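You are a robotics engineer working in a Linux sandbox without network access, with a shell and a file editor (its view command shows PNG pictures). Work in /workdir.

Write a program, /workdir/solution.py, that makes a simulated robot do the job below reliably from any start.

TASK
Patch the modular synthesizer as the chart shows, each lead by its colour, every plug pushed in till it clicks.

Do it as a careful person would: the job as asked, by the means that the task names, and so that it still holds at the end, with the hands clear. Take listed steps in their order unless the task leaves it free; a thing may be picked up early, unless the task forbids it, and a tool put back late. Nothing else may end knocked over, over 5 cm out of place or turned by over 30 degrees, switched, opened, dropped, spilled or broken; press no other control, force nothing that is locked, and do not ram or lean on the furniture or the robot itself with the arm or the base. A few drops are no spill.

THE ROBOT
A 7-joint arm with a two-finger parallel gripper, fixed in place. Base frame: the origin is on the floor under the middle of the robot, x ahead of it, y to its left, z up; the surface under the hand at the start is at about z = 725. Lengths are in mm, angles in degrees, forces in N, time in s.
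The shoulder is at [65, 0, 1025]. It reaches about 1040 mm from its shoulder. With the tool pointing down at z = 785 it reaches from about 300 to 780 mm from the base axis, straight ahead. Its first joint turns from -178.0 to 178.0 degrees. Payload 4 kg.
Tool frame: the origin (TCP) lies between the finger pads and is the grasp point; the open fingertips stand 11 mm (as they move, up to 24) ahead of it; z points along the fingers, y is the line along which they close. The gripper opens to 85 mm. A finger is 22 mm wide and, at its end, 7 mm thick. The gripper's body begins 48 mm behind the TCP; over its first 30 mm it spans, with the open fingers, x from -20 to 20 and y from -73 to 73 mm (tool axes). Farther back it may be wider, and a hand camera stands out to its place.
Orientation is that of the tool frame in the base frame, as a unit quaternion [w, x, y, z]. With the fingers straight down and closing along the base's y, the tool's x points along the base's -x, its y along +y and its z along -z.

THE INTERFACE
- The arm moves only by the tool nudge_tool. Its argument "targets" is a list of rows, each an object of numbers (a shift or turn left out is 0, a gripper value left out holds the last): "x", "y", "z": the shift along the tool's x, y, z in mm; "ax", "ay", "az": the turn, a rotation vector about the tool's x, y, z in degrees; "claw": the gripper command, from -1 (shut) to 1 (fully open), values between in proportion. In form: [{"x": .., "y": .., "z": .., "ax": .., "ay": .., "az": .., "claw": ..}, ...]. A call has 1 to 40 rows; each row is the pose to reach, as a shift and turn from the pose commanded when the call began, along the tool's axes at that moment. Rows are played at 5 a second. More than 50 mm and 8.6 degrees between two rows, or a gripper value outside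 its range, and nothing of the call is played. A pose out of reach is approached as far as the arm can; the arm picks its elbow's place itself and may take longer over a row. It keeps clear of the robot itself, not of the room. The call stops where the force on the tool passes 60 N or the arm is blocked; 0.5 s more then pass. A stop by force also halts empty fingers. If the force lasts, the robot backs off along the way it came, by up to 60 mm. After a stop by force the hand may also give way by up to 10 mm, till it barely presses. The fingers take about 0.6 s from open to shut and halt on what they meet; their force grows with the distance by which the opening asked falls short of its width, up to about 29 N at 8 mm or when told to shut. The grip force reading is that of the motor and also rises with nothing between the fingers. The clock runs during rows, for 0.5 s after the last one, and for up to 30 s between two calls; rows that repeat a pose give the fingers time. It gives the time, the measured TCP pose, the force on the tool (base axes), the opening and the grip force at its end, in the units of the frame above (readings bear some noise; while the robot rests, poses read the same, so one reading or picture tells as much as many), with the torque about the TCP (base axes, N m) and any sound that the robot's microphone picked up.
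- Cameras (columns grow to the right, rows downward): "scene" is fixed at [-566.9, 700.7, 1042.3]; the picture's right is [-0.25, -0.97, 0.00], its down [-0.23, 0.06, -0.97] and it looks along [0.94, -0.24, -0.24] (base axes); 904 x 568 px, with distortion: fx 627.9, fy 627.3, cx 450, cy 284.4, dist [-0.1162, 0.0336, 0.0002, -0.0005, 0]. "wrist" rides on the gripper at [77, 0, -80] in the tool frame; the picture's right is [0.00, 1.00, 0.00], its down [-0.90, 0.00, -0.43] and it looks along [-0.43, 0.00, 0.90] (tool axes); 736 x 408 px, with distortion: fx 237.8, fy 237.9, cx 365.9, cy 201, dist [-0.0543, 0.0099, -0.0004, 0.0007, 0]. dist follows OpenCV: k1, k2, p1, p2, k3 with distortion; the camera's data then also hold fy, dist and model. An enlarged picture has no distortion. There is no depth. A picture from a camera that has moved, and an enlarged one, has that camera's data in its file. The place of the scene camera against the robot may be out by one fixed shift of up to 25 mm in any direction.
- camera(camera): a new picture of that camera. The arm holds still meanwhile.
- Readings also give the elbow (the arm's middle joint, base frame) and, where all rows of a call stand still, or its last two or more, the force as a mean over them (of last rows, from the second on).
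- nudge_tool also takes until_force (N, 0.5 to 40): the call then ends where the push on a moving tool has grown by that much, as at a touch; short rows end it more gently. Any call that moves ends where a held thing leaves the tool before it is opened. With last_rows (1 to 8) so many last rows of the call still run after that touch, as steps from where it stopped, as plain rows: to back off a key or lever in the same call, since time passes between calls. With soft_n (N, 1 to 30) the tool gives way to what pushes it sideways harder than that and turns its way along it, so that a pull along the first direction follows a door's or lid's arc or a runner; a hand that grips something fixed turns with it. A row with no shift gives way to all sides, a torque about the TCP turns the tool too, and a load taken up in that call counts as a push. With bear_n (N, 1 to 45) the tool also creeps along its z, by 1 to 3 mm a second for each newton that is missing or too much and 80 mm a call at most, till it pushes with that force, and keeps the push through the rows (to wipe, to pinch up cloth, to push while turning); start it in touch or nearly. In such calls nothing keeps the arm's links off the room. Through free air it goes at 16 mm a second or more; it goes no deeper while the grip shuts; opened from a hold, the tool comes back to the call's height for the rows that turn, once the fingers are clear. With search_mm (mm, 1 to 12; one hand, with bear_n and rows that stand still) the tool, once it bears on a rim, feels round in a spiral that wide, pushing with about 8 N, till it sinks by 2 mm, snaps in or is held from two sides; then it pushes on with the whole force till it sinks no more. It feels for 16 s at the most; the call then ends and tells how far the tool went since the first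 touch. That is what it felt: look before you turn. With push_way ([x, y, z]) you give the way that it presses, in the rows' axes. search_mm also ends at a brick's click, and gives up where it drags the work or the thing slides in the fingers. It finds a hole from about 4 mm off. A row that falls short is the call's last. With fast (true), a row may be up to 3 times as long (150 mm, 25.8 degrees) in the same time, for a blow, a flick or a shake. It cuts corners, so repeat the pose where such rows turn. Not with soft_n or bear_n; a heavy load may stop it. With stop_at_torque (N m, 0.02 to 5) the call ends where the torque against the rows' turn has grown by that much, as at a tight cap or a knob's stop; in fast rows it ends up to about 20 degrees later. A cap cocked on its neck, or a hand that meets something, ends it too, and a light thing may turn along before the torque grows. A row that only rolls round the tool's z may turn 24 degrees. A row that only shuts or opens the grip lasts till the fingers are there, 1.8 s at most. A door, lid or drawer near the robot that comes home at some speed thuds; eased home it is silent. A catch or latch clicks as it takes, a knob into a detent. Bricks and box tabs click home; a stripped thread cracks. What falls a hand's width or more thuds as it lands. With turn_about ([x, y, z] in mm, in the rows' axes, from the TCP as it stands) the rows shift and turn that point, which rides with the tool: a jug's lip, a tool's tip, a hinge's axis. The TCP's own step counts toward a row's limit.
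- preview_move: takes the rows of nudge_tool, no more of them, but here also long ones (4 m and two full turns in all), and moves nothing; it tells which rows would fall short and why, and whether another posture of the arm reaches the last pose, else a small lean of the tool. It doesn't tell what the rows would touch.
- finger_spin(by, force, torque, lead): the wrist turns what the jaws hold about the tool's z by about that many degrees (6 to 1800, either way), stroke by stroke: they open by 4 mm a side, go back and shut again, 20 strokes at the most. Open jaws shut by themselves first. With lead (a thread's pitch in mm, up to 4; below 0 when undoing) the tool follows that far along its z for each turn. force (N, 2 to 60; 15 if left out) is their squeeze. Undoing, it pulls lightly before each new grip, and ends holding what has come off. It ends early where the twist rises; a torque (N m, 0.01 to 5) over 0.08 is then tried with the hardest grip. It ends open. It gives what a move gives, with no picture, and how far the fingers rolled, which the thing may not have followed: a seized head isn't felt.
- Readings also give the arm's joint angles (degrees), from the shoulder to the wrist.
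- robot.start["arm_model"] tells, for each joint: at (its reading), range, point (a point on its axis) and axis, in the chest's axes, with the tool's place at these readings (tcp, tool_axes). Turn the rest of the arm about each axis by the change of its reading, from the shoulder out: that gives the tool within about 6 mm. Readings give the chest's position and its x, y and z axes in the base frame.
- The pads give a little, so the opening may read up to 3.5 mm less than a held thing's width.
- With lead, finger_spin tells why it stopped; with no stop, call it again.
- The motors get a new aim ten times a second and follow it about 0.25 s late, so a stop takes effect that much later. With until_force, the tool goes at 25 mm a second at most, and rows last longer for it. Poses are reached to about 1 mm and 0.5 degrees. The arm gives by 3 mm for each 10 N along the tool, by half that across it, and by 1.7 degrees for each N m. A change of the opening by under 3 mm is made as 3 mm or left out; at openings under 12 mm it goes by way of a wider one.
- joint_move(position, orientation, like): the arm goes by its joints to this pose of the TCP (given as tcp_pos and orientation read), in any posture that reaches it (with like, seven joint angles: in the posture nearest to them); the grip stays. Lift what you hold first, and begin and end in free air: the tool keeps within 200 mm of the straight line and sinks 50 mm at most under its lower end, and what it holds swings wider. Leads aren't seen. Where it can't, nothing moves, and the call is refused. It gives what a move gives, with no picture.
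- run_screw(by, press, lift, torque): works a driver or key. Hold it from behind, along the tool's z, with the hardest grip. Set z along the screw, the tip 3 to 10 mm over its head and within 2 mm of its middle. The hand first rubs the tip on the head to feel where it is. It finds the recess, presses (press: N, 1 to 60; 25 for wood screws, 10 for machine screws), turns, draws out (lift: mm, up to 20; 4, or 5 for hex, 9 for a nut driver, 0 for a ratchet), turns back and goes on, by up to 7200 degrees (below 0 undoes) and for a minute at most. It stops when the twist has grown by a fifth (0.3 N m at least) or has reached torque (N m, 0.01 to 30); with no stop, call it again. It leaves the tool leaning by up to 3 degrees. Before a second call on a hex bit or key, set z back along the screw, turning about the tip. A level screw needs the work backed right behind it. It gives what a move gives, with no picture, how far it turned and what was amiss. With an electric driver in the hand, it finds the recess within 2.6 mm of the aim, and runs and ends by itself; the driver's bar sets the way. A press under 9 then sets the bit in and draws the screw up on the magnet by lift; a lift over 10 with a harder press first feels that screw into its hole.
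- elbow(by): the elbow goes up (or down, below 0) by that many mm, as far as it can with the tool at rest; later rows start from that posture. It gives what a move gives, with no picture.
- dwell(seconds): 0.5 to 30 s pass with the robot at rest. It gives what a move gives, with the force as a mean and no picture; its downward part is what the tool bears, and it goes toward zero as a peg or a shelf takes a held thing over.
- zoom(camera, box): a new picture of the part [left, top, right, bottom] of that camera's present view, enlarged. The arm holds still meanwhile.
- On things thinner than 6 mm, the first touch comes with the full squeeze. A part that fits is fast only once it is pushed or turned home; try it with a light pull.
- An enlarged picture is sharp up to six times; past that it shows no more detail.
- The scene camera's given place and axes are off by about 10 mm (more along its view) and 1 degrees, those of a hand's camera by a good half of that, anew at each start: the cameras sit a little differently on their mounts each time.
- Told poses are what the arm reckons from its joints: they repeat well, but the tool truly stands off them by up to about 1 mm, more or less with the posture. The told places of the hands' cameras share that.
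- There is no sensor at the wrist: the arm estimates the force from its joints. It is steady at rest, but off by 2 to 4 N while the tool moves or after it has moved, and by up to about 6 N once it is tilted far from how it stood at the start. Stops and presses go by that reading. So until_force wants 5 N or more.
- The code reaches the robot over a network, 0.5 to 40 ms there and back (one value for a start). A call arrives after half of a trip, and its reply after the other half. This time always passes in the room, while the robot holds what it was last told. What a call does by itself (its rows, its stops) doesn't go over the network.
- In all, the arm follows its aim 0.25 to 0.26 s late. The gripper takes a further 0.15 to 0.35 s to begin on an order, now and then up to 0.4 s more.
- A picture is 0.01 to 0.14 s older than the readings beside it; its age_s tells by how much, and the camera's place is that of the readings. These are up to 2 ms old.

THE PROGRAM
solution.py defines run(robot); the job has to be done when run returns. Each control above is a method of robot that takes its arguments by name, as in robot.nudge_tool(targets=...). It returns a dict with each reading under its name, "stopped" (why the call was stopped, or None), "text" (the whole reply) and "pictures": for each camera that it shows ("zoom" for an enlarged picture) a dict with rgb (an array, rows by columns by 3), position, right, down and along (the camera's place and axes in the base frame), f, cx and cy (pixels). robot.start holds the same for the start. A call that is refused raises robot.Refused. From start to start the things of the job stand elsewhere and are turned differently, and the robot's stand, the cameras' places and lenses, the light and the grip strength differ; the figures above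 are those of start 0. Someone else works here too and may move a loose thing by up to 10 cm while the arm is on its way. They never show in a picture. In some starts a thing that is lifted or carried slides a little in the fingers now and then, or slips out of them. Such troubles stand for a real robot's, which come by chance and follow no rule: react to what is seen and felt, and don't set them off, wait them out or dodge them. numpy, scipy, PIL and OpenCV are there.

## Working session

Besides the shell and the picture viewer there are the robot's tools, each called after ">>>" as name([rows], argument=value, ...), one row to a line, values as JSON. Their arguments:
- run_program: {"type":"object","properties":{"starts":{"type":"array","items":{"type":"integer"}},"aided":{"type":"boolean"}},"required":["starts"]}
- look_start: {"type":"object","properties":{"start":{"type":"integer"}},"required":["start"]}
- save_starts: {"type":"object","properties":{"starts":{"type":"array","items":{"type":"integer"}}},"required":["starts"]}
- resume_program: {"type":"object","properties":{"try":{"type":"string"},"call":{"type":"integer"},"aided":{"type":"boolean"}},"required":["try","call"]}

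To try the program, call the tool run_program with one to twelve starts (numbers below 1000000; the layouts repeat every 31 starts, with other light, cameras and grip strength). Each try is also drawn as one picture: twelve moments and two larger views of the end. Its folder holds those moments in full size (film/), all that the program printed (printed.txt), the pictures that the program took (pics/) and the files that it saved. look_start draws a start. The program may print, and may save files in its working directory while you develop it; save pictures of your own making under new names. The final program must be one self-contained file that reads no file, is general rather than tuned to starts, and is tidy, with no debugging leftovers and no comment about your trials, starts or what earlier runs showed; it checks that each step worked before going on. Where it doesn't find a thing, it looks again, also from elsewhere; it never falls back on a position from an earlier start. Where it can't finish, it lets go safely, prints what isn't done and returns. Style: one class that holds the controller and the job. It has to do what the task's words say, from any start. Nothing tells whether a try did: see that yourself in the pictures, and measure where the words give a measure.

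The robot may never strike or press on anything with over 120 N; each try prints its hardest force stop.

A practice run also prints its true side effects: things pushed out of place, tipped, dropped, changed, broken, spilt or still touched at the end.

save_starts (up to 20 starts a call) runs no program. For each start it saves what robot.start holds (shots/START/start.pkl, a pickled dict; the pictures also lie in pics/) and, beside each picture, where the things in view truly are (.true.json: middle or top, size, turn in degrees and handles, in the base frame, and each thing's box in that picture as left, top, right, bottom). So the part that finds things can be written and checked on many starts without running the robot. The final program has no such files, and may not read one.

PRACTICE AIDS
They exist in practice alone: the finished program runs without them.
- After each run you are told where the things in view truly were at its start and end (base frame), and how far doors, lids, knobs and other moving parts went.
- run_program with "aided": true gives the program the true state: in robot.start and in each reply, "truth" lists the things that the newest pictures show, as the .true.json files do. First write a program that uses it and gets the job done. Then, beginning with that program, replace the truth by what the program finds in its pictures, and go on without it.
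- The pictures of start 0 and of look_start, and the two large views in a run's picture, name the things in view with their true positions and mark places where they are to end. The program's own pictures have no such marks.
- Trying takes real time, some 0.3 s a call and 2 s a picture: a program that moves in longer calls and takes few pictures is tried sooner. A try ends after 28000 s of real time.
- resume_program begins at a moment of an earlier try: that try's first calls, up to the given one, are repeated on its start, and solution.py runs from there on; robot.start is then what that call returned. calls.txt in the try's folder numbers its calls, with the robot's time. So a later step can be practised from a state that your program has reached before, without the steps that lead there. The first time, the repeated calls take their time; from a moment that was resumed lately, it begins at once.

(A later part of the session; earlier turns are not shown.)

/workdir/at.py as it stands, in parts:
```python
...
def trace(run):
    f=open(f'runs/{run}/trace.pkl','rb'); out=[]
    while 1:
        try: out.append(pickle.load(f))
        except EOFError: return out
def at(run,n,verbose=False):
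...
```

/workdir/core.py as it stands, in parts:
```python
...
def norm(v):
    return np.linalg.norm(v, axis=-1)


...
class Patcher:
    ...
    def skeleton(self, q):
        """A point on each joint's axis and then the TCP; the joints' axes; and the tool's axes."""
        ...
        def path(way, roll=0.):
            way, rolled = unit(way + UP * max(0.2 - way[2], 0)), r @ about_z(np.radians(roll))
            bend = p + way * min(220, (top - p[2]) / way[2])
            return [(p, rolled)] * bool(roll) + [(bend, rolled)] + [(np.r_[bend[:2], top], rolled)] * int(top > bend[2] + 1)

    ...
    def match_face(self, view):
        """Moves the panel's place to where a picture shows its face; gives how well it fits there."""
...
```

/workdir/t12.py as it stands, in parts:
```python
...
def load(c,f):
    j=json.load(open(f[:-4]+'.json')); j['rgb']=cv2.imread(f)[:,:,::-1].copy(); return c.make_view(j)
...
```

```bash
cd /workdir && ls runs/022_start49/film runs/022_start49/pics | head -40; sed -n '/^33[0-9] /,/^36[0-9] /p' runs/022_start49/log.txt | cut -c1-220 | head -30; cat runs/022_start49/printed.txt | head -30
```

```text
runs/022_start49/film:
00_0s.png
01_48s.png
02_102s.png
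03_150s.png
04_243s.png
05_380s.png
06_594s.png
07_785s.png
08_970s.png
09_1134s.png
10_1404s.png
11_1652s.png

runs/022_start49/pics:
000_scene.json
000_scene.png
000_wrist.json
000_wrist.png
002_scene.json
002_scene.png
008_wrist.json
008_wrist.png
012_zoom.json
012_zoom.png
015_zoom.json
015_zoom.png
019_zoom.json
019_zoom.png
027_zoom.json
027_zoom.png
030_zoom.json
030_zoom.png
036_zoom.json
036_zoom.png
041_zoom.json
041_zoom.png
045_zoom.json
045_zoom.png
051_zoom.json
333 went [100 51 0 60 21 79 80] [90 53 -23 59 39 85 71] 450.40
334 confirm [0.66 0.73] [-204.5 -40.2 8.7] [-0.78 0.56 -0.29]
338 plan 103.05 30 [94 53 -0 127 -20 -49 40] ((1 0) 80.00 82.74)
340 hover [0.68 0.66 0.73] 0.52 [-203.7 -40.1 8.7] [-0.78 0.56 -0.29] [89 46 -12 130 -32 -49 52]
342 at grasp [0.03 1.06 -0.24] [1.9 0.3 4.6]
343 straddling [0.60] [0.54] [-0.11 -0.13 0.44] 1.68
344 shut 11.50 35.10
346 held 0.67 tip [4.8 -0.3 47.5] angle 29.66 -0.83 was [4.9 -0.0 47.4] 29.96
353 carry (1 0) 90.00 73.23 52.18 [45 53 -54 67 -146 -84 125]
357 held 0.66 tip [4.7 -0.3 47.8] angle 29.34 -0.94 was [4.8 -0.3 47.5] 29.66
357 above [0.2 0.0 12.0] True [-0.25 -0.06 -0.00] [0.77 -0.06 -0.62]
358 touch [-0.2 -0.1 -7.4] [2.2 -0.8 2.4] None
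359 push [-0.3 -0.2 -9.0] [0.6 1.8 6.5] None
360 push [-0.2 -0.3 -9.8] [2.3 0.8 7.6] None
All 14 plugs are in.
t 1652 real 3171 cpu 189 calls 1120
```

View /workdir/runs/022_start49/film.png

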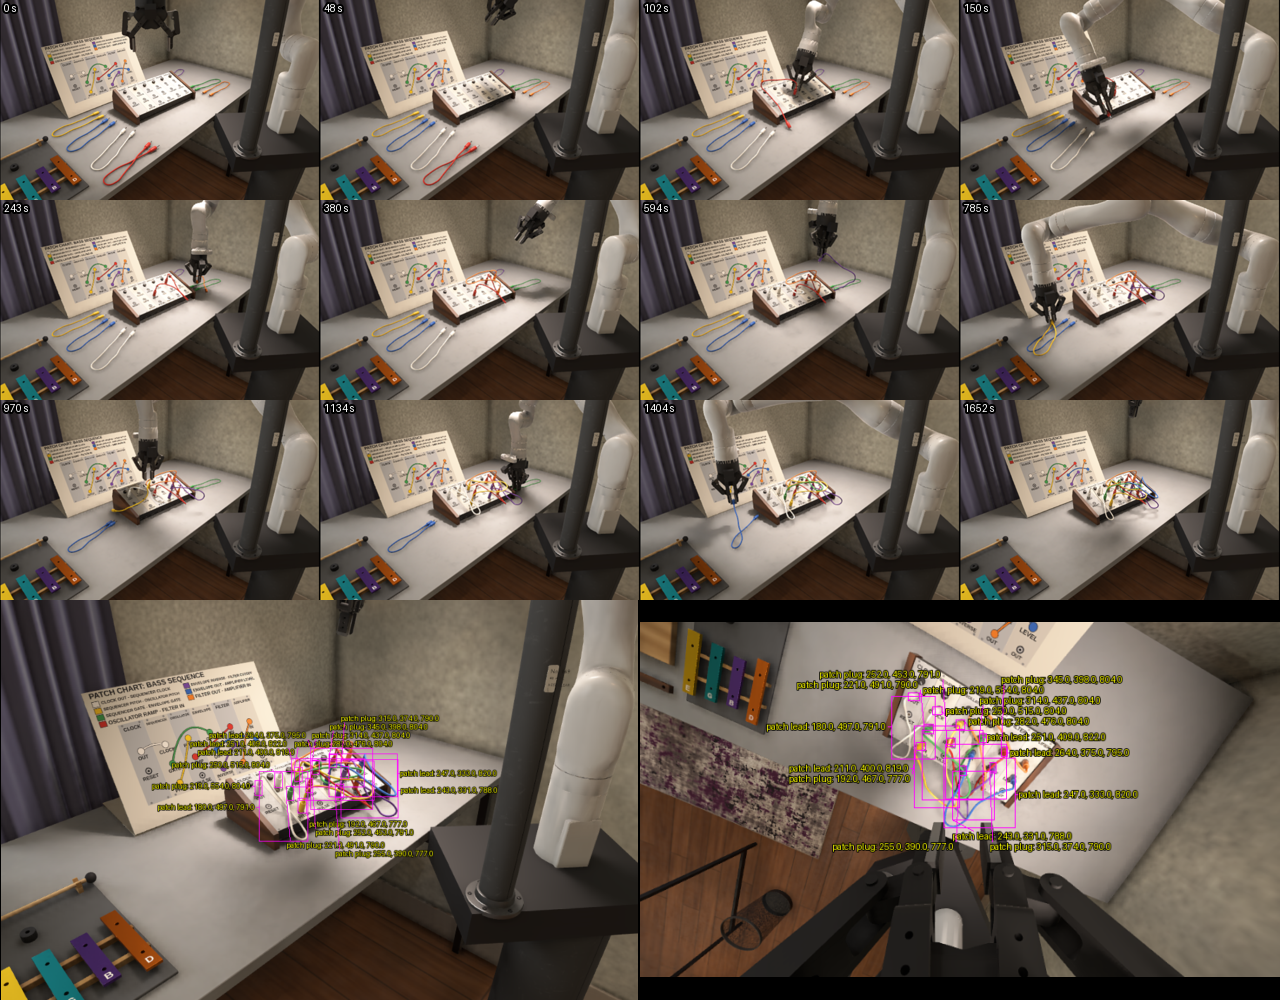

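```bash
cd /workdir && cat > t41.py <<'E'
from at import *
import os
pts=[];bad=[]
for run in sorted(glob.glob('runs/0*')):
    run=run[5:]
    if not os.path.exists(f'runs/{run}/trace.pkl') or not os.path.exists(f'runs/{run}/start.pkl'): continue
    c=Patcher(type('F',(),dict(start=pickle.load(open(f'runs/{run}/start.pkl','rb')),Refused=Exception)))
    prev=None
    for n,k,kw,o in trace(run):
        if 'joint angles' not in o: continue
        q=np.array(o['joint angles']); P=c.skeleton(q)[0]
        e=np.array(o['elbow'])
        if 'leant' in o['text']:
            print(run,n,[l for l in o['text'].splitlines() if 'leant' in l],prev,q,e)
            bad.append([c.skeleton(prev+(q-prev)*t)[0][[0,3,5]] for t in np.linspace(0,1,9)])
        else: pts.append([P[0],e,P[5]])
        prev=q
pts=np.array(pts); print(pts.shape)
pickle.dump((pts,bad),open('links.pkl','wb'))
E
python t41.py
cat > t42.py <<'E'
import pickle,numpy as np,cv2
pts,bad=pickle.load(open('links.pkl','rb'))
def seg(P):
    t=np.linspace(0,1,15)[:,None,None]
    return (P[:,0]+t*(P[:,1]-P[:,0])).reshape(-1,3),(P[:,1]+t*(P[:,2]-P[:,1])).reshape(-1,3)
U,F=seg(pts)
ims=[]
for z0,z1 in ((1000,1120),(1120,1200),(1200,1280),(1280,1350),(1350,1400),(1400,1460)):
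    im=np.full((500,450,3),255,np.uint8)
    def px(p): return int(p[0]+220),int(400-p[1])
    for A,col in((U,(200,120,0)),(F,(0,160,0))):
        for p in A[(A[:,2]>z0)&(A[:,2]<z1)&(np.abs(A[:,0])<230)&(np.abs(A[:,1]-150)<250)]: cv2.circle(im,px(p),1,col,-1)
    for b in bad:
        u,f=seg(np.array(b))
        for A,col in((u,(0,0,255)),(f,(255,0,255))):
            for p in A[(A[:,2]>z0)&(A[:,2]<z1)]: cv2.circle(im,px(p),2,col,-1)
    cv2.circle(im,px((-50,135)),28,(0,0,0),1); cv2.circle(im,px((-50,135)),100,(0,0,0),1)
    cv2.putText(im,f'{z0}-{z1}',(5,20),0,.6,(0,0,0),1); cv2.rectangle(im,(0,0),(449,499),(0,0,0))
    ims.append(im)
cv2.imwrite('m.png',np.vstack([np.hstack(ims[:3]),np.hstack(ims[3:])]))
E
python t42.py
```

```text
015_start0 681 ['the upper arm leant on something, up to 87 N'] [ -9.8  65.2 -18.9 109.5 -31.2  54.8 159.1] [-12.7  68.9 -27.4 108.1 -22.6  53.3 162.5] [ 441.   -91.9 1178.9]
015_start0 684 ['the upper arm leant on something, up to 66 N'] [-12.7  69.  -27.5 108.1 -22.6  53.3 162.4] [-14.   67.3 -30.3 106.4 -18.8  56.7 158. ] [ 434.1  -99.8 1190.2]
016_start1 542 ['the upper arm leant on something, up to 22 N'] [-21.8  43.5 -21.3 112.8  31.2  29.1  53.2] [-72.3  73.4 -56.2 105.3  20.   38.1  94.7] [ 174.1 -384.9 1150.1]
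016_start1 543 ['the upper arm leant on something, up to 22 N'] [-72.3  73.4 -56.2 105.3  20.   38.1  94.7] [-72.3  73.5 -56.2 105.3  19.9  38.1  94.6] [ 175.  -384.9 1149.9]
016_start1 544 ['the upper arm leant on something, up to 25 N'] [-72.3  73.5 -56.2 105.3  19.9  38.1  94.6] [-42.8  55.1  -6.3 106.5 -48.5  50.5 155.6] [ 308.9 -238.  1265.8]
016_start3 265 ['the upper arm leant on something, up to 36 N'] [ 42.2  59.9  25.3  68.4 -26.2  57.   46. ] [-25.7  80.8 -59.9 111.7 -22.6 -20.7 101.6] [ 430.  -187.2 1098.1]
016_start3 266 ['the upper arm leant on something, up to 14 N'] [-25.7  80.8 -59.9 111.7 -22.6 -20.7 101.6] [-25.7  80.8 -59.9 111.7 -22.5 -20.8 101.5] [ 430.  -187.2 1098.1]
016_start3 267 ['the upper arm leant on something, up to 14 N'] [-25.7  80.8 -59.9 111.7 -22.5 -20.8 101.5] [  2.2  59.  -13.3 112.5  52.1 -37.7   0.3] [ 420.     8.  1243.1]
016_start8 467 ['the upper arm leant on something, up to 32 N'] [ 19.3  40.1 -26.5 125.4  42.6  24.1  84.6] [ -9.6  81.9 -49.5  77.8  13.8  83.8 129.2] [ 468.9  -77.1 1089.1]
016_start8 469 ['the upper arm leant on something, up to 22 N'] [ -9.6  81.9 -49.5  77.8  13.8  83.8 129.2] [ -9.6  82.  -49.4  77.7  13.8  83.9 129.3] [ 468.9  -77.1 1089.1]
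016_start8 470 ['the upper arm leant on something, up to 39 N'] [ -9.6  82.  -49.4  77.7  13.8  83.9 129.3] [ -9.7  81.1 -50.1  78.7  13.1  84.3 128.6] [ 467.9  -77.1 1095. ]
016_start8 472 ['the upper arm leant on something, up to 13 N'] [ -9.7  81.1 -50.1  78.7  13.1  84.3 128.6] [ 12.   68.8  -5.2  79.7 -22.   87.2 161.3] [ 445.    76.1 1178.2]
019_start44 539 ['the upper arm leant on something, up to 123 N'] [-51.1  -3.  -30.9 130.5  -8.8  41.6  28.1] [-70.6  55.5 -38.3 113.4 -37.1  30.9 133.9] [ 168. -327. 1267.]
022_start46 1788 ['the upper arm leant on something, up to 29 N'] [-32.5  -1.4   7.5 138.7 111.  -61.6  11.7] [-105.9  -68.3  -69.6  134.5   97.5  -84.1  -66.7] [ 158.   381.  1175.1]
022_start49 348 ['the forearm leant on something, up to 19 N'] [ 86.3  45.9 -10.4 128.1 -28.6 -45.9  52.8] [ 96.5  19.5   3.5 123.2 -56.3 -16.7  80.7] [  48.8  141.  1421. ]
(24747, 3, 3)
```

View /workdir/m.png

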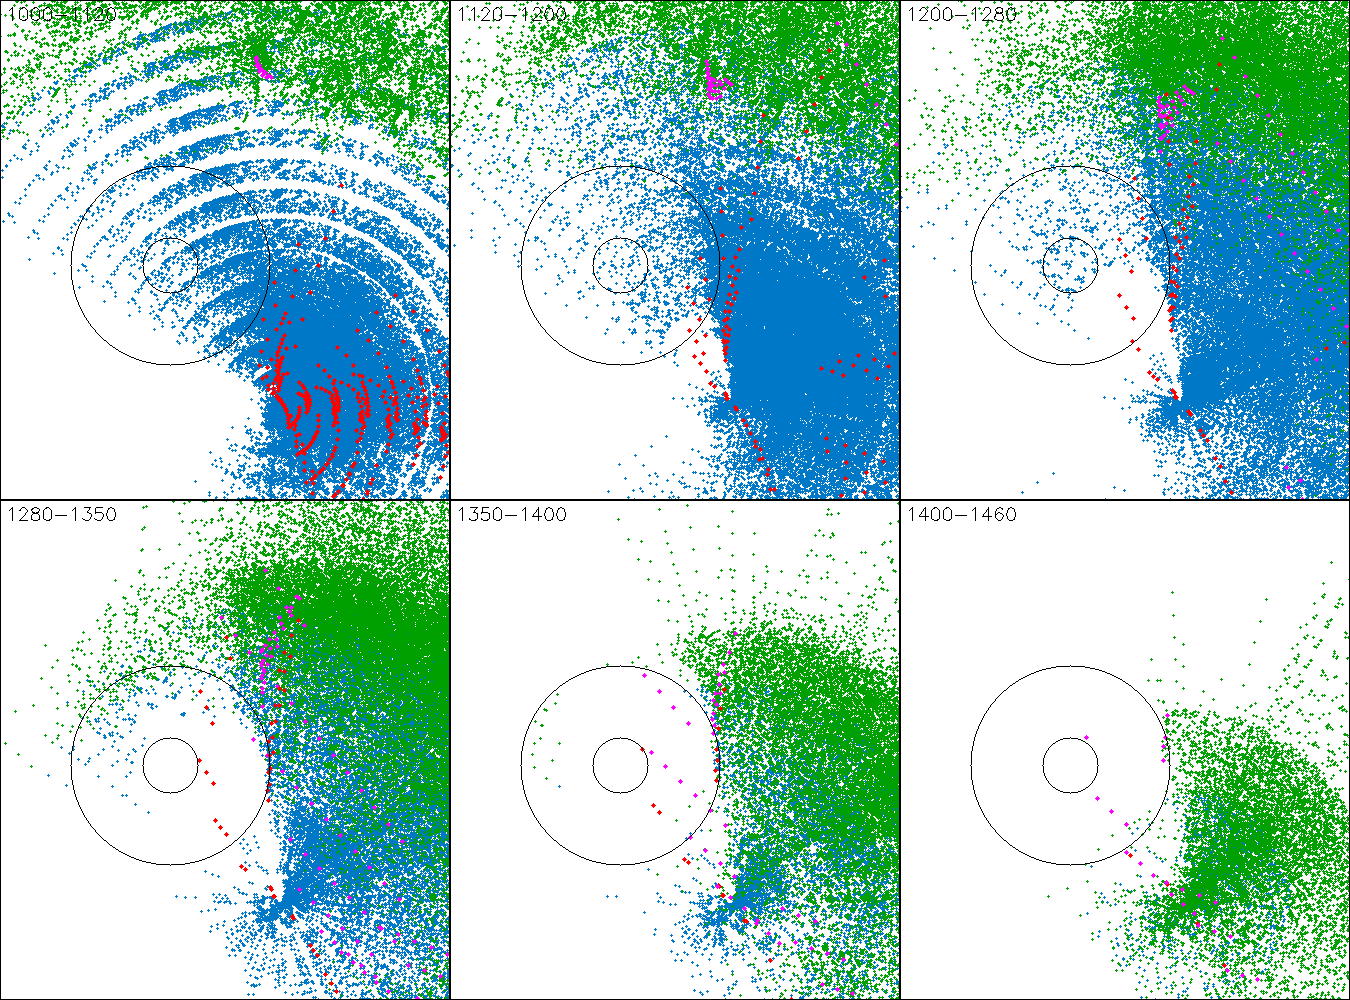

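```bash
cd /workdir && cat > t43.py <<'E'
from at import *
import os
np.set_printoptions(suppress=True,precision=0,linewidth=200)
R=[]
for run in sorted(glob.glob('runs/0*')):
    run=run[5:]
    if not os.path.exists(f'runs/{run}/trace.pkl') or not os.path.exists(f'runs/{run}/start.pkl'): continue
    c=Patcher(type('F',(),dict(start=pickle.load(open(f'runs/{run}/start.pkl','rb')),Refused=Exception)))
    for n,k,kw,o in trace(run):
        if 'joint angles' not in o: continue
        e=np.array(o['elbow'])
        if norm(e-[-50,135,1500])>260: continue
        q=np.array(o['joint angles']); P,A,_=c.skeleton(q)
        R.append((run,n,e,A[3],'leant' in o['text'],q))
print(len(R))
for top in ([-50,135,1500],[-20,135,1520],[-50,135,1570],[0,135,1550]):
  for h in (0,45):
    d=[min(norm(e+s*h*a-top) for s in(-1,0,1)) for _,_,e,a,_,_ in R]
    print(top,h)
    seen=set()
    for k in np.argsort(d):
        if (R[k][0],R[k][1]//10) in seen: continue
        seen.add((R[k][0],R[k][1]//10))
        print('   ',R[k][0],R[k][1],'%.0f'%d[k],R[k][2],R[k][4])
        if len(seen)>4: break
E
python t43.py
```

```text
3796
[-50, 135, 1500] 0
    015_start2 782 107 [  14.   77. 1436.] False
    016_start21 812 108 [   9.   72. 1436.] False
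    015_start2 699 113 [  27.   81. 1437.] False
    015_start2 488 119 [  12.   53. 1440.] False
    022_start46 713 120 [ -35.   36. 1433.] False
[-50, 135, 1500] 45
    016_start21 812 85 [   9.   72. 1436.] False
    015_start2 488 92 [  12.   53. 1440.] False
    022_start53 20 94 [  47.  108. 1431.] False
    022_start49 348 96 [  49.  141. 1421.] True
    015_start2 946 97 [  57.   99. 1434.] False
[-20, 135, 1520] 0
    015_start2 782 107 [  14.   77. 1436.] False
    016_start21 812 109 [   9.   72. 1436.] False
    015_start2 699 110 [  27.   81. 1437.] False
    022_start53 20 114 [  47.  108. 1431.] False
    019_start40 7 118 [  53.  103. 1433.] False
[-20, 135, 1520] 45
    015_start2 946 99 [  57.   99. 1434.] False
    022_start53 20 99 [  47.  108. 1431.] False
    019_start40 7 100 [  53.  103. 1433.] False
    016_start21 812 100 [   9.   72. 1436.] False
    022_start45 1 101 [  61.  134. 1424.] False
[-50, 135, 1570] 0
    015_start2 782 159 [  14.   77. 1436.] False
    016_start21 812 160 [   9.   72. 1436.] False
    015_start2 699 163 [  27.   81. 1437.] False
    015_start2 488 166 [  12.   53. 1440.] False
    022_start46 713 170 [ -35.   36. 1433.] False
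[-50, 135, 1570] 45
    016_start21 812 149 [   9.   72. 1436.] False
    015_start2 488 151 [  12.   53. 1440.] False
    015_start2 946 155 [  57.   99. 1434.] False
    022_start53 20 156 [  47.  108. 1431.] False
    019_start40 7 157 [  53.  103. 1433.] False
[0, 135, 1550] 0
    015_start2 699 128 [  27.   81. 1437.] False
    015_start2 782 129 [  14.   77. 1436.] False
    022_start53 20 131 [  47.  108. 1431.] False
    016_start21 812 131 [   9.   72. 1436.] False
    019_start40 7 132 [  53.  103. 1433.] False
[0, 135, 1550] 45
    015_start2 782 123 [  14.   77. 1436.] False
    015_start2 946 123 [  57.   99. 1434.] False
    016_start6 555 123 [  66.   91. 1436.] False
    022_start46 1415 124 [  69.  102. 1433.] False
    022_start47 785 124 [  69.  115. 1429.] False
```

```bash
cd /workdir && cat > t44.py <<'E'
from at import *
import os
np.set_printoptions(suppress=True,precision=0,linewidth=200)
for run in sorted(glob.glob('runs/022*')):
    run=run[5:]
    E=np.array([o['elbow'] for n,k,kw,o in trace(run) if 'elbow' in o]); Q=np.array([o['joint angles'] for n,k,kw,o in trace(run) if 'elbow' in o])
    d=np.hypot(norm(E[:,:2]-[-50,135]),np.maximum(1440-E[:,2],0))
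    sw=np.abs(np.diff(Q[:,0])); 
    print(run,len(E),'start %.0f'%d[0],[(d<t).sum() for t in(105,112,120,130,145)],'q2<12:',(np.abs(Q[:,1])<12).sum(),'q2<0',(Q[:,1]<0).sum(),'min q2 %.0f'%Q[:,1].min(),'low elbow',np.sort(E[:,2])[:3])
E
python t44.py; sed -n '/^17[6-9][0-9] /p' runs/022_start46/log.txt | cut -c1-200
```

```text
022_start45 598 start 112 [np.int64(4), np.int64(6), np.int64(7), np.int64(11), np.int64(28)] q2<12: 33 q2<0 12 min q2 -10 low elbow [1064. 1070. 1071.]
022_start46 836 start 374 [np.int64(1), np.int64(1), np.int64(1), np.int64(5), np.int64(10)] q2<12: 71 q2<0 15 min q2 -68 low elbow [1030. 1051. 1057.]
022_start47 653 start 339 [np.int64(0), np.int64(2), np.int64(3), np.int64(6), np.int64(13)] q2<12: 19 q2<0 0 min q2 1 low elbow [1015. 1017. 1030.]
022_start48 535 start 178 [np.int64(0), np.int64(0), np.int64(1), np.int64(4), np.int64(7)] q2<12: 9 q2<0 0 min q2 4 low elbow [1032. 1032. 1047.]
022_start49 599 start 104 [np.int64(4), np.int64(4), np.int64(5), np.int64(7), np.int64(19)] q2<12: 33 q2<0 3 min q2 -2 low elbow [966. 966. 980.]
022_start50 744 start 224 [np.int64(0), np.int64(0), np.int64(0), np.int64(0), np.int64(0)] q2<12: 41 q2<0 2 min q2 -2 low elbow [1025. 1025. 1041.]
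022_start51 834 start 165 [np.int64(1), np.int64(1), np.int64(3), np.int64(5), np.int64(13)] q2<12: 23 q2<0 1 min q2 -1 low elbow [1032. 1032. 1036.]
022_start52 853 start 277 [np.int64(0), np.int64(0), np.int64(2), np.int64(7), np.int64(18)] q2<12: 38 q2<0 12 min q2 -9 low elbow [1035. 1035. 1055.]
022_start53 490 start 135 [np.int64(1), np.int64(2), np.int64(2), np.int64(5), np.int64(15)] q2<12: 21 q2<0 8 min q2 -19 low elbow [1042. 1042. 1051.]
022_start54 807 start 292 [np.int64(0), np.int64(0), np.int64(0), np.int64(1), np.int64(1)] q2<12: 26 q2<0 3 min q2 -4 low elbow [1029. 1052. 1060.]
022_start55 641 start 326 [np.int64(0), np.int64(0), np.int64(0), np.int64(3), np.int64(11)] q2<12: 29 q2<0 5 min q2 -6 low elbow [1076. 1077. 1077.]
022_start56 834 start 167 [np.int64(2), np.int64(6), np.int64(8), np.int64(11), np.int64(30)] q2<12: 49 q2<0 4 min q2 -8 low elbow [1026. 1030. 1036.]
1760 went [68 20 0 100 -3 49 13] [52 22 -21 99 8 50 3] 2384.80
1762 in sight red (0.46) ((0.54 False [104.5 27.6 80.9] [-0.80 -0.13 0.59]))
1762 costs (227.14) (0.57)
1764 went [10 38 -0 77 -28 77 10] [5 38 -9 77 -23 75 6] 2390.00
1765 confirm [0.30 0.32] [79.1 26.9 101.4] [-0.88 -0.47 0.06]
1769 went [65 36 0 73 -3 60 15] [56 37 -17 72 9 60 6] 2395.00
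1770 in sight red () ()
1770 costs () ()
1770    to table 52.61 [194.2 -60.9 28.3] [-0.20 0.98 0.00] False
1774 plan 166.71 60 [-7 57 -0 125 86 -57 60] None
1776 hover [0.20 0.64] 0.06 [102.9 -66.0 32.7] [-0.97 0.19 0.12] [-18 51 -5 128 96 -53 55]
1777 moved 0.61 [127.5 -63.5 12.5] [-0.93 -0.07 0.36]
1780    move ended stopped in row 8: the force on the tool changed by as much as was asked; the commanded pos 0.00 [-1.4 5.1 1.4] [-25 41 0 127 113 -62 43]
1780 HELD BACK False [155.7 -178.5 146.3] 4 21 21.70 stopped in row 8: the force on the tool changed by as much a
1788 went [23 14 -0 136 24 8 1] [-106 -68 -70 134 98 -84 -67] 2429.20
1790 elbow 247.73 [-106 -68 -70 134 98 -84 -67] [-122 -17 -135 135 134 -15 -106] [-122 -20 -130 135 118 -18 -88] 3.40 2.19
1790    rehearsal failed 28 0 [-122 -20 -130 135 118 -18 -88]
1790    rehearsal failed 31 0 [-122 -20 -130 135 118 -18 -88]
1790    rehearsal failed 28 0 [-122 -20 -130 135 118 -18 -88]
1790    rehearsal failed 31 0 [-122 -20 -130 135 118 -18 -88]
1790    rehearsal failed 34 0 [-122 -20 -130 135 118 -18 -88]
1790    rehearsal failed 40 0 [-122 -20 -130 135 118 -18 -88]
1790    rehearsal failed 27 0 [-122 -20 -130 135 118 -18 -88]
1790    rehearsal failed 28 0 [-122 -20 -130 135 118 -18 -88]
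1790    rehearsal failed 32 0 [-122 -20 -130 135 118 -18 -88]
1790 UNWIND [-122 -20 -130 135 118 -18 -88]
1796 went [1 36 0 90 -18 65 56] [12 36 18 90 -28 68 65] 2460.60
1799 went [25 38 -0 78 5 75 22] [37 39 23 79 -9 75 34] 2463.00
```

```bash
cd /workdir && cat t32.py | head -50; python t32.py '022_*' 1 | cut -c1-170
```

```text
from at import *
import collections
pat=sys.argv[1]
rows=[]
for run in sorted(glob.glob(f'runs/{pat}')):
    run=run[5:]; L=[l.split() for l in open(f'runs/{run}/log.txt')]; raw=open(f'runs/{run}/log.txt').read().splitlines()
    teth=None; done={}
    for i,w in enumerate(L):
        if len(w)<2: continue
        if w[1]=='INSERTED' or w[1]=='UNCLICKED': done.setdefault(w[2],(int(w[3][1:]),int(w[4][:-1])))
        if w[1]=='=====': teth=raw[i].count('(')==2; col=w[2]; src=None
        if w[1] in('hover','moved'): src=np.array([float(x) for x in re.findall(r'\[([^\]]*)\]',raw[i])[-3 if w[1]=='hover' else -2].split()])
        if w[1]=='REGRIP' and w[2]=='(None':
            m,way=[np.array([float(x) for x in g.split()]) for g in re.findall(r'\[([^\]]*)\]',raw[i])]
            first=None; out=None; sl=None; ang=None
            for j in range(i+1,len(L)):
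                k=L[j][1] if len(L[j])>1 else ''
                if k=='straddling' and sl is None: sl=re.findall(r'\[([^\]]*)\]',raw[j])
                if k=='shut' and first is None: first=float(L[j][2])
                if k=='held' and ang is None: ang=raw[j].split('held')[1].split('was')[0]
                if k in('carry','REGRIP','====='): out=k; break
            s=''
            if teth and col in done:
                c,r=done[col]; tw=np.array([50*(c-2.5),38*(1-r)-25]); d=m[:2]-tw
                s='d %3.0f a %3.0f'%(norm(d),between(np.r_[d,0],way))
            a2=between((m-src)*[1,1,0],way) if src is not None and norm((m-src)[:2])>25 else -1
            rows.append((teth,out,first,f"{run[-2:]} {w[0]} {col[:3]} {m[0]:.0f},{m[1]:.0f} {s} mv {a2:.0f} sh {first} {out} st {sl and sl[0]} {sl and sl[2]} {ang if out=='REGRIP' else ''}"))
            src=m
for t in (False,True):
    print(t,collections.Counter((o,None if f is None else 12 if f>9 else 6 if f>4 else 3 if f>1 else 0) for a,o,f,_ in rows if a==t))
if len(sys.argv)>2:
  for a,o,f,s in rows:
    if a==(sys.argv[2]=='1') and (a or o!='carry' or f<9): print(s)
False Counter({('carry', 12): 38, ('=====', None): 8, ('REGRIP', 12): 4, ('=====', 6): 2, ('carry', 6): 2, ('=====', 0): 2, ('=====', 12): 1})
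True Counter({('carry', 12): 25, ('REGRIP', 12): 24, ('=====', 12): 4, ('=====', None): 3, ('=====', 0): 2, ('=====', 3): 2, (None, 0): 1, ('carry', 6): 1, ('=====', 6): 
45 462 pur 223,25 d 157 a 107 mv 177 sh None ===== st None None 
45 490 pur 288,-0 d 215 a  60 mv 95 sh 10.4 ===== st 0.72 2.3 3.0 2.4 
45 897 blu 192,-74 d  83 a 108 mv 159 sh 12.0 REGRIP st 0.35 3.7 3.7 6.6  0.60 tip [11.7 8.8 53.0] angle 31.83 13.91 
45 927 blu 192,-125 d 120 a  89 mv 54 sh 12.0 REGRIP st 0.39 2.5 2.8 6.1  0.80 tip [11.2 6.4 52.5] angle 29.98 10.20 
45 940 blu 192,-150 d 142 a  87 mv 60 sh 11.6 carry st 0.34 2.5 1.2 4.0 
46 229 red 161,-100 d 142 a 116 mv 171 sh 9.9 REGRIP st 0.34 26.6 1.7 -22.8  0.25 tip [10.3 -0.1 46.9] angle 35.27 0.01 
46 246 red 128,-125 d 148 a 115 mv 42 sh 0.0 ===== st 0.09 -2.9 -0.1 -2.0 
46 1008 ora 289,-125 d 214 a  23 mv 25 sh 11.8 carry st 0.71 -1.25 -0.52 0.72 
48 507 whi -224,-150 d 191 a  44 mv 11 sh 12.0 REGRIP st 0.60 -1.6 0.1 -5.1  0.17 tip [6.9 0.0 47.7] angle 29.71 0.06 
48 525 whi -320,-75 d 214 a  10 mv 52 sh 12.0 REGRIP st 0.21 -3.4 0.1 -6.6  0.26 tip [7.6 -0.1 46.3] angle 29.70 -0.06 
48 543 whi -320,-25 d 199 a  42 mv 60 sh 12.0 ===== st 0.22 -1.8 -0.1 -5.7 
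48 584 whi -224,100 d 132 a  79 mv 19 sh 11.5 carry st 0.31 4.0 -0.0 4.4 
49 489 pur 192,-125 d 178 a  42 mv 106 sh 11.5 carry st 0.58 2.3 -0.9 1.0 
49 1040 blu 192,-150 d 142 a  53 mv 3 sh 11.9 carry st 0.53 -0.4 1.1 -5.4 
50 1078 gre 96,-150 d 177 a  75 mv 37 sh 11.5 REGRIP st 0.54 2.2 -0.5 -7.5  0.65 tip [19.0 0.0 30.1] angle 59.30 -0.32 
50 1094 gre 32,-149 d 162 a  96 mv 172 sh 11.5 REGRIP st 0.60 -1.7 -0.7 -0.7  0.77 tip [13.1 0.1 39.3] angle 44.05 0.27 
50 1110 gre 64,-150 d 168 a  85 mv 10 sh 12.0 carry st 0.73 -0.13 0.21 -0.83 
50 1324 whi -192,-124 d 153 a  86 mv 108 sh 12.0 carry st 0.64 -0.71 0.20 -1.06 
51 120 red -32,-150 d 125 a  95 mv 11 sh 12.0 carry st 0.77 1.8 0.6 2.3 
51 272 ora 256,-150 d 201 a  42 mv 4 sh 12.0 carry st 0.72 0.91 -0.65 0.84 
51 507 whi -225,-151 d 192 a  57 mv 13 sh 11.6 REGRIP st 0.49 3.1 0.1 -0.4  0.56 tip [20.4 0.3 35.4] angle 60.76 0.08 
51 525 whi -320,-50 d 205 a   2 mv 63 sh 12.0 REGRIP st 0.22 2.4 3.3 1.3  0.55 tip [5.4 0.1 36.4] angle 38.55 -0.82 
51 539 whi -288,-124 d 213 a  10 mv 83 sh 12.0 ===== st 0.24 1.7 0.8 -0.3 
51 587 whi -256,-25 d 137 a 121 mv 32 sh 12.3 carry st 0.26 2.9 -2.5 2.0 
51 704 blu -160,-126 d 211 a  73 mv 169 sh 12.0 carry st 0.73 -1.0 0.7 -1.6 
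51 1409 pur 224,-150 d 218 a  11 mv 2 sh 12.0 REGRIP st 0.36 7.8 0.6 -1.9  0.47 tip [25.1 -0.5 34.0] angle 63.93 -0.63 
51 1424 pur 192,-124 d 178 a  37 mv 124 sh 12.0 carry st 0.69 3.1 0.3 2.3 
51 1636 yel -223,-150 d 172 a  28 mv 1 sh 0.0 None st 0.12 0.2 -2.7 3.2 
52 318 whi -320,-50 d 205 a  25 mv 69 sh 12.2 carry st 0.73 2.6 0.1 2.4 
52 553 gre 128,-150 d 192 a  70 mv 133 sh 12.2 REGRIP st 0.59 1.9 -0.0 -1.2  0.63 tip [16.6 0.1 38.6] angle 50.97 -0.30 
52 571 gre 63,-150 d 168 a  89 mv 169 sh 11.5 carry st 0.56 2.9 0.8 1.3 
52 978 blu 192,-100 d 101 a 119 mv 169 sh 2.9 ===== st 0.25 13.9 -5.7 13.7 
52 1026 blu 192,-150 d 142 a 121 mv 171 sh 12.2 REGRIP st 0.59 6.5 0.8 -6.0  0.54 tip [23.9 0.1 31.6] angle 64.29 -0.19 
52 1039 blu 192,-125 d 120 a 141 mv -1 sh 12.2 REGRIP st 0.25 6.6 -1.6 6.9  0.20 tip [12.2 0.6 44.9] angle 40.20 0.47 
52 1067 blu 224,25 d 111 a 106 mv 55 sh 7.0 carry st 0.28 6.0 -1.5 8.7 
52 1251 pur 257,-50 d 183 a  80 mv 105 sh 11.5 REGRIP st 0.60 2.6 0.2 -2.0  0.69 tip [22.2 0.5 35.0] angle 63.36 -0.01 
52 1266 pur 289,-0 d 215 a  51 mv 1 sh 11.5 carry st 0.73 -0.10 0.50 -0.45 
52 1403 blu 288,0 d 165 a  49 mv -1 sh 6.4 ===== st 0.21 6.9 5.3 13.9 
52 1518 blu 257,-25 d 132 a  88 mv 145 sh 12.2 REGRIP st 0.32 -1.7 0.9 -5.6  0.28 tip [7.3 0.2 47.5] angle 29.73 0.01 
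52 1535 blu 288,50 d 179 a  63 mv 20 sh 11.5 REGRIP st 0.54 14.9 0.1 -26.5  0.58 tip [3.1 0.5 42.2] angle 29.22 0.50 
52 1546 blu 288,100 d 205 a  51 mv 2 sh 11.5 None st 0.62 -1.6 0.3 -3.8 
53 795 pur 288,-24 d 213 a  56 mv 55 sh 11.9 REGRIP st 0.71 -3.5 0.4 -4.2  0.73 tip [8.5 2.0 42.3] angle 43.00 3.72 
53 809 pur 288,-0 d 215 a  53 mv -1 sh 3.5 ===== st 0.26 -4.2 0.2 -13.6 
53 857 pur 224,-150 d 194 a  36 mv 104 sh 11.5 carry st 0.73 0.1 0.4 1.7 
54 189 red 0,-125 d 103 a 125 mv 70 sh 12.1 carry st 0.70 1.01 1.14 0.45 
54 564 ora 289,-25 d 217 a  54 mv 99 sh 12.1 REGRIP st 0.76 -2.6 0.2 -1.4  0.71 tip [12.3 1.0 42.2] angle 43.74 2.55 
54 577 ora 256,26 d 201 a  70 mv 26 sh 12.1 carry st 0.75 -0.99 -0.32 -1.19 
54 699 gre 96,-126 d 156 a  98 mv 166 sh 12.1 carry st 0.48 6.7 -0.4 -2.5 
54 883 whi -32,-150 d 169 a  79 mv 12 sh 12.4 REGRIP st 0.24 2.7 3.5 5.1  0.79 tip [10.9 9.1 51.3] angle 31.57 14.75 
54 905 whi -95,-100 d 115 a 149 mv 93 sh 12.1 carry st 0.73 2.6 0.2 -5.2 
54 1545 pur 192,-150 d 188 a  44 mv 118 sh 12.1 carry st 0.29 4.6 2.0 8.0 
55 291 ora 192,-150 d 146 a  30 mv 53 sh 12.0 carry st 0.77 -2.3 0.3 -2.3 
55 692 blu 192,-124 d 119 a  94 mv 148 sh 11.6 REGRIP st 0.28 7.4 1.2 1.1  0.59 tip [23.2 0.1 40.0] angle 55.12 -0.32 
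55 707 blu 192,-100 d 101 a 132 mv -1 sh 12.4 carry st 0.34 5.7 -0.9 2.6 
55 996 pur 289,1 d 215 a  54 mv 46 sh None ===== st None None 
55 1029 pur 192,-149 d 171 a  47 mv 109 sh 11.6 REGRIP st 0.22 15.1 -0.5 -33.8  0.26 tip [8.0 0.2 45.7] angle 30.03 0.31 
55 1048 pur 224,-150 d 195 a  40 mv 2 sh 3.2 carry st 0.15 -4.9 2.4 -10.4 
56 139 whi -96,-149 d 165 a  91 mv 24 sh 12.0 REGRIP st 0.46 8.0 -0.1 -9.1  0.52 tip [25.6 0.0 27.6] angle 62.20 -0.18 
56 153 whi -128,-100 d 114 a 117 mv 98 sh 12.0 carry st 0.53 2.2 0.5 -1.8 
56 544 gre 95,-125 d 154 a  87 mv 32 sh 11.5 REGRIP st 0.55 2.6 -0.9 -10.4  0.54 tip [11.3 -0.2 39.9] angle 50.31 -0.65 
56 565 gre 160,-125 d 193 a  69 mv 23 sh 11.5 REGRIP st 0.61 -1.9 0.7 -8.7  0.59 tip [5.6 0.2 38.6] angle 32.78 -0.69 
56 586 gre 64,-125 d 143 a  98 mv 157 sh 12.0 ===== st 0.44 -0.7 -0.5 -10.2 
56 739 red 96,-125 d 140 a 106 mv 37 sh 0.0 ===== st 0.24 11.8 -0.1 -35.1 
56 882 red 191,-75 d 145 a 104 mv 150 sh None ===== st None None 
56 1326 pur -96,-125 d 136 a 178 mv 170 sh 12.0 carry st 0.43 -0.6 -0.6 -4.4 
```

```bash
cd /workdir && cat > t45.py <<'E'
from at import *
import time
from multiprocessing import Pool
def one(run):
    out=[];t0=time.process_time();fs=sorted(glob.glob(f'runs/{run}/d/*survey*.pkl'))
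    c=at(run,60)
    for f in fs:
        d=pickle.load(open(f,'rb'))
        for k,v in d['state'].items(): setattr(c,k,v)
        o,y=c.origin,c.yaw
        m=c.match_face(d['view'])
        s=norm(c.origin-o)+130*abs(c.yaw-y)
        out.append((int(f.split('/')[-1][:4]),m,s))
    return run,out,(time.process_time()-t0)/len(fs)
if __name__=='__main__':
    for run,out,t in Pool(6).map(one,[r[5:] for r in sorted(glob.glob('runs/022_*'))]):
        a=np.array(out)
        ok=a[:,2]<5
        print(run,'cpu %.2f'%t,len(a),'small:',ok.sum(),'match min/med %.2f %.2f'%(a[ok,1].min(),np.median(a[ok,1])),'max shift %.1f'%a[ok,2].max(),'| big:',' '.join('%d:%.2f/%.0f'%tuple(x) for x in a[~ok]))
E
nproc; OMP_NUM_THREADS=1 python t45.py
```

```text
2
Still running in the background as job /tmp/bash_jobs.1000/0633b7a948d6 (pid 9603).
```

```bash
cat /tmp/bash_jobs.1000/0633b7a948d6/stdout; cd /workdir; grep -h FOLLOW runs/022_start5[16]/log.txt
```

```text
2
022_start45 cpu 1.96 21 small: 21 match min/med 0.24 0.48 max shift 1.7 | big: 
022_start46 cpu 1.89 110 small: 110 match min/med 0.06 0.42 max shift 2.7 | big: 
022_start47 cpu 1.90 35 small: 33 match min/med 0.10 0.45 max shift 2.3 | big: 790:0.01/269 826:0.01/252
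022_start48 cpu 1.90 37 small: 34 match min/med 0.04 0.45 max shift 1.7 | big: 223:0.04/17 364:0.02/27 408:0.05/51
022_start49 cpu 1.95 25 small: 25 match min/med 0.12 0.42 max shift 1.3 | big: 
022_start50 cpu 1.86 128 small: 126 match min/med 0.10 0.52 max shift 1.5 | big: 1743:0.44/41 1754:0.41/41
022_start51 cpu 1.88 83 small: 80 match min/med 0.08 0.37 max shift 3.0 | big: 1187:0.40/55 1193:0.29/56 1196:0.39/56
022_start52 cpu 1.90 33 small: 33 match min/med 0.06 0.36 max shift 2.3 | big: 
022_start53 cpu 1.88 22 small: 20 match min/med 0.07 0.43 max shift 1.1 | big: 271:0.05/120 704:0.02/246
022_start54 cpu 2.00 45 small: 44 match min/med 0.14 0.54 max shift 1.5 | big: 1299:0.01/229
022_start55 cpu 2.03 27 small: 27 match min/med 0.11 0.45 max shift 2.7 | big: 
022_start56 cpu 1.92 46 small: 45 match min/med 0.05 0.44 max shift 1.8 | big: 392:0.62/63
444 FOLLOW 0.79 [-0.21 0.43 0.00] 0.00
1236 FOLLOW 0.68 [42.2 -32.4 0.0] -1.30
199 FOLLOW 0.90 [-0.08 0.21 0.00] 0.00
352 FOLLOW 0.88 [0.02 -0.66 0.00] 0.00
519 FOLLOW 0.83 [-0.3 -33.4 0.0] -13.50
```

```bash
cd /workdir; grep -n -E "INSERTED|UNCLICKED|HEARD|NOT ENT|REPAIR" runs/022_start56/log.txt | cut -c1-150; grep -n -B14 -A3 -E "INSERTED white" runs/022_start56/log.txt | cut -c1-170 | tail -42
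```

```text
68:105 HEARD snap
70:106 INSERTED white (0 0) True [48 40 -5 103 -44 24 -50] 135.70
104:176 HEARD snap
106:177 INSERTED white (1 0) True [83 63 8 133 147 80 -19] 273.40
133:241 HEARD snap
135:242 INSERTED orange (5 0) True [72 47 19 101 52 33 29] 374.20
153:285 HEARD snap
155:286 INSERTED orange (4 2) True [69 50 -7 121 95 55 -11] 438.40
172:333 HEARD snap
174:334 INSERTED green (3 0) True [75 51 -3 104 81 56 7] 513.10
243:446 NOT ENTERED 11.50
276:481 NOT ENTERED 11.50
352:651 HEARD snap
354:652 INSERTED green (1 1) True [77 53 -18 100 73 67 7] 1060.50
380:706 HEARD snap
382:707 INSERTED red (4 0) True [35 50 -12 73 7 69 -11] 1168.40
549:1136 HEARD snap
551:1137 INSERTED blue (5 1) True [15 48 4 96 -45 60 -7] 1789.40
574:1187 HEARD snap
576:1188 INSERTED blue (3 1) True [64 46 -14 106 66 56 3] 1866.10
604:1265 HEARD snap
606:1266 INSERTED purple (3 2) True [63 46 -18 108 61 56 -4] 1989.70
642:1350 HEARD snap
644:1351 INSERTED purple (4 1) True [14 40 -15 108 -33 32 -28] 2125.70
704:1469 HEARD snap
706:1470 INSERTED yellow (2 0) True [44 52 -13 69 7 70 -20] 2312.90
725:1507 HEARD snap
727:1508 INSERTED yellow (1 2) True [84 57 -4 83 43 72 7] 2372.70
56-92    move ended stopped in row 8: the force on the tool changed by as much as was asked; the commanded pos 0.00 [0.8 0.7 -2.9] [28 48 -21 100 -52 32 -29]
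57-92 touch [0.6 0.3 -5.9] [0.1 -0.0 -3.1] None
58-93 push [0.5 0.5 -8.1] [2.8 -2.1 4.6] None
59-94 push [0.2 0.6 -8.5] [4.3 -2.1 6.8] None
60-95 push [-0.1 0.6 -8.9] [5.2 -3.0 11.6] None
61-96 push [-0.6 0.8 -9.4] [5.5 -4.3 14.9] None
62-97 push [-0.9 1.0 -10.1] [8.0 -5.6 20.0] None
63-99 held 0.53 tip [12.6 0.9 41.2] angle 40.91 0.93 was [12.1 0.1 42.2] 37.80
64-99 stands True -9.60
65-102 regripped in jack 20 0 11.50
66-103 push [-0.6 1.0 -6.8] [0.7 -0.3 6.6] None
67-104 push [-0.9 0.9 -7.2] [1.8 -1.9 13.0] None
68-105 HEARD snap
69-105 push [-0.6 0.6 -11.1] [1.9 -0.7 11.5] snap
70:106 INSERTED white (0 0) True [48 40 -5 103 -44 24 -50] 135.70
71-111 ===== white ((1 0)) 146.20
72-115 went [64 6 0 121 -4 41 18] [49 7 -17 121 -1 41 15] 151.10
73-117 in sight white (0.56 0.45 0.40 0.35 0.33 0.30) ((0.77 True [-152.3 -136.7 6.0] [0.55 -0.83 0.00]))
--
92-153 REGRIP (None [-128.3 -100.5 6.0] [0.90 0.43 0.00])
93-156 skimmed 30 [-0.24 0.04 -0.07] [-1.20 -0.10 1.00]
94-157 straddling [0.53] [0.52] [2.2 0.5 -1.8] 10.89
95-158 shut 12.00 41.90
96-160 held 0.55 tip [17.2 -0.0 39.0] angle 50.90 -0.91 was [7.9 0.0 46.6] 29.98
97-168 carry (1 0) 260.00 150.29 108.21 [86 47 8 142 145 74 -15]
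98-172 held 0.59 tip [17.1 0.3 39.0] angle 50.88 -0.59 was [17.2 -0.0 39.0] 50.90
99-172 above [0.2 -0.5 12.0] False [0.00 0.00 0.00] [-0.3 1.1 2.9]
100-173    move ended stopped in row 10: the force on the tool changed by as much as was asked; the commanded po 0.00 [-1.5 -0.2 3.4] [83 62 8 135 147 80 -20]
101-173 touch [0.1 1.7 -4.5] [-1.0 0.1 3.6] None
102-174 push [0.3 2.6 -8.0] [-1.1 -1.7 9.2] None
103-175 push [0.1 3.3 -9.4] [0.1 -2.3 10.9] None
104-176 HEARD snap
105-176 push [0.4 3.9 -13.2] [-1.8 -1.8 9.3] snap
106:177 INSERTED white (1 0) True [83 63 8 133 147 80 -19] 273.40
107-179    rehearsal failed 8 0 [86 61 7 138 144 82 -21]
108-179    rehearsal failed 5 0 [86 61 7 138 144 82 -21]
109-181    move ended stopped in row 19: the force on the tool changed by as much as was asked; the commanded po 0.00 [0.10 0.80 -1.30] [86 32 9 140 141 61 -2]
```

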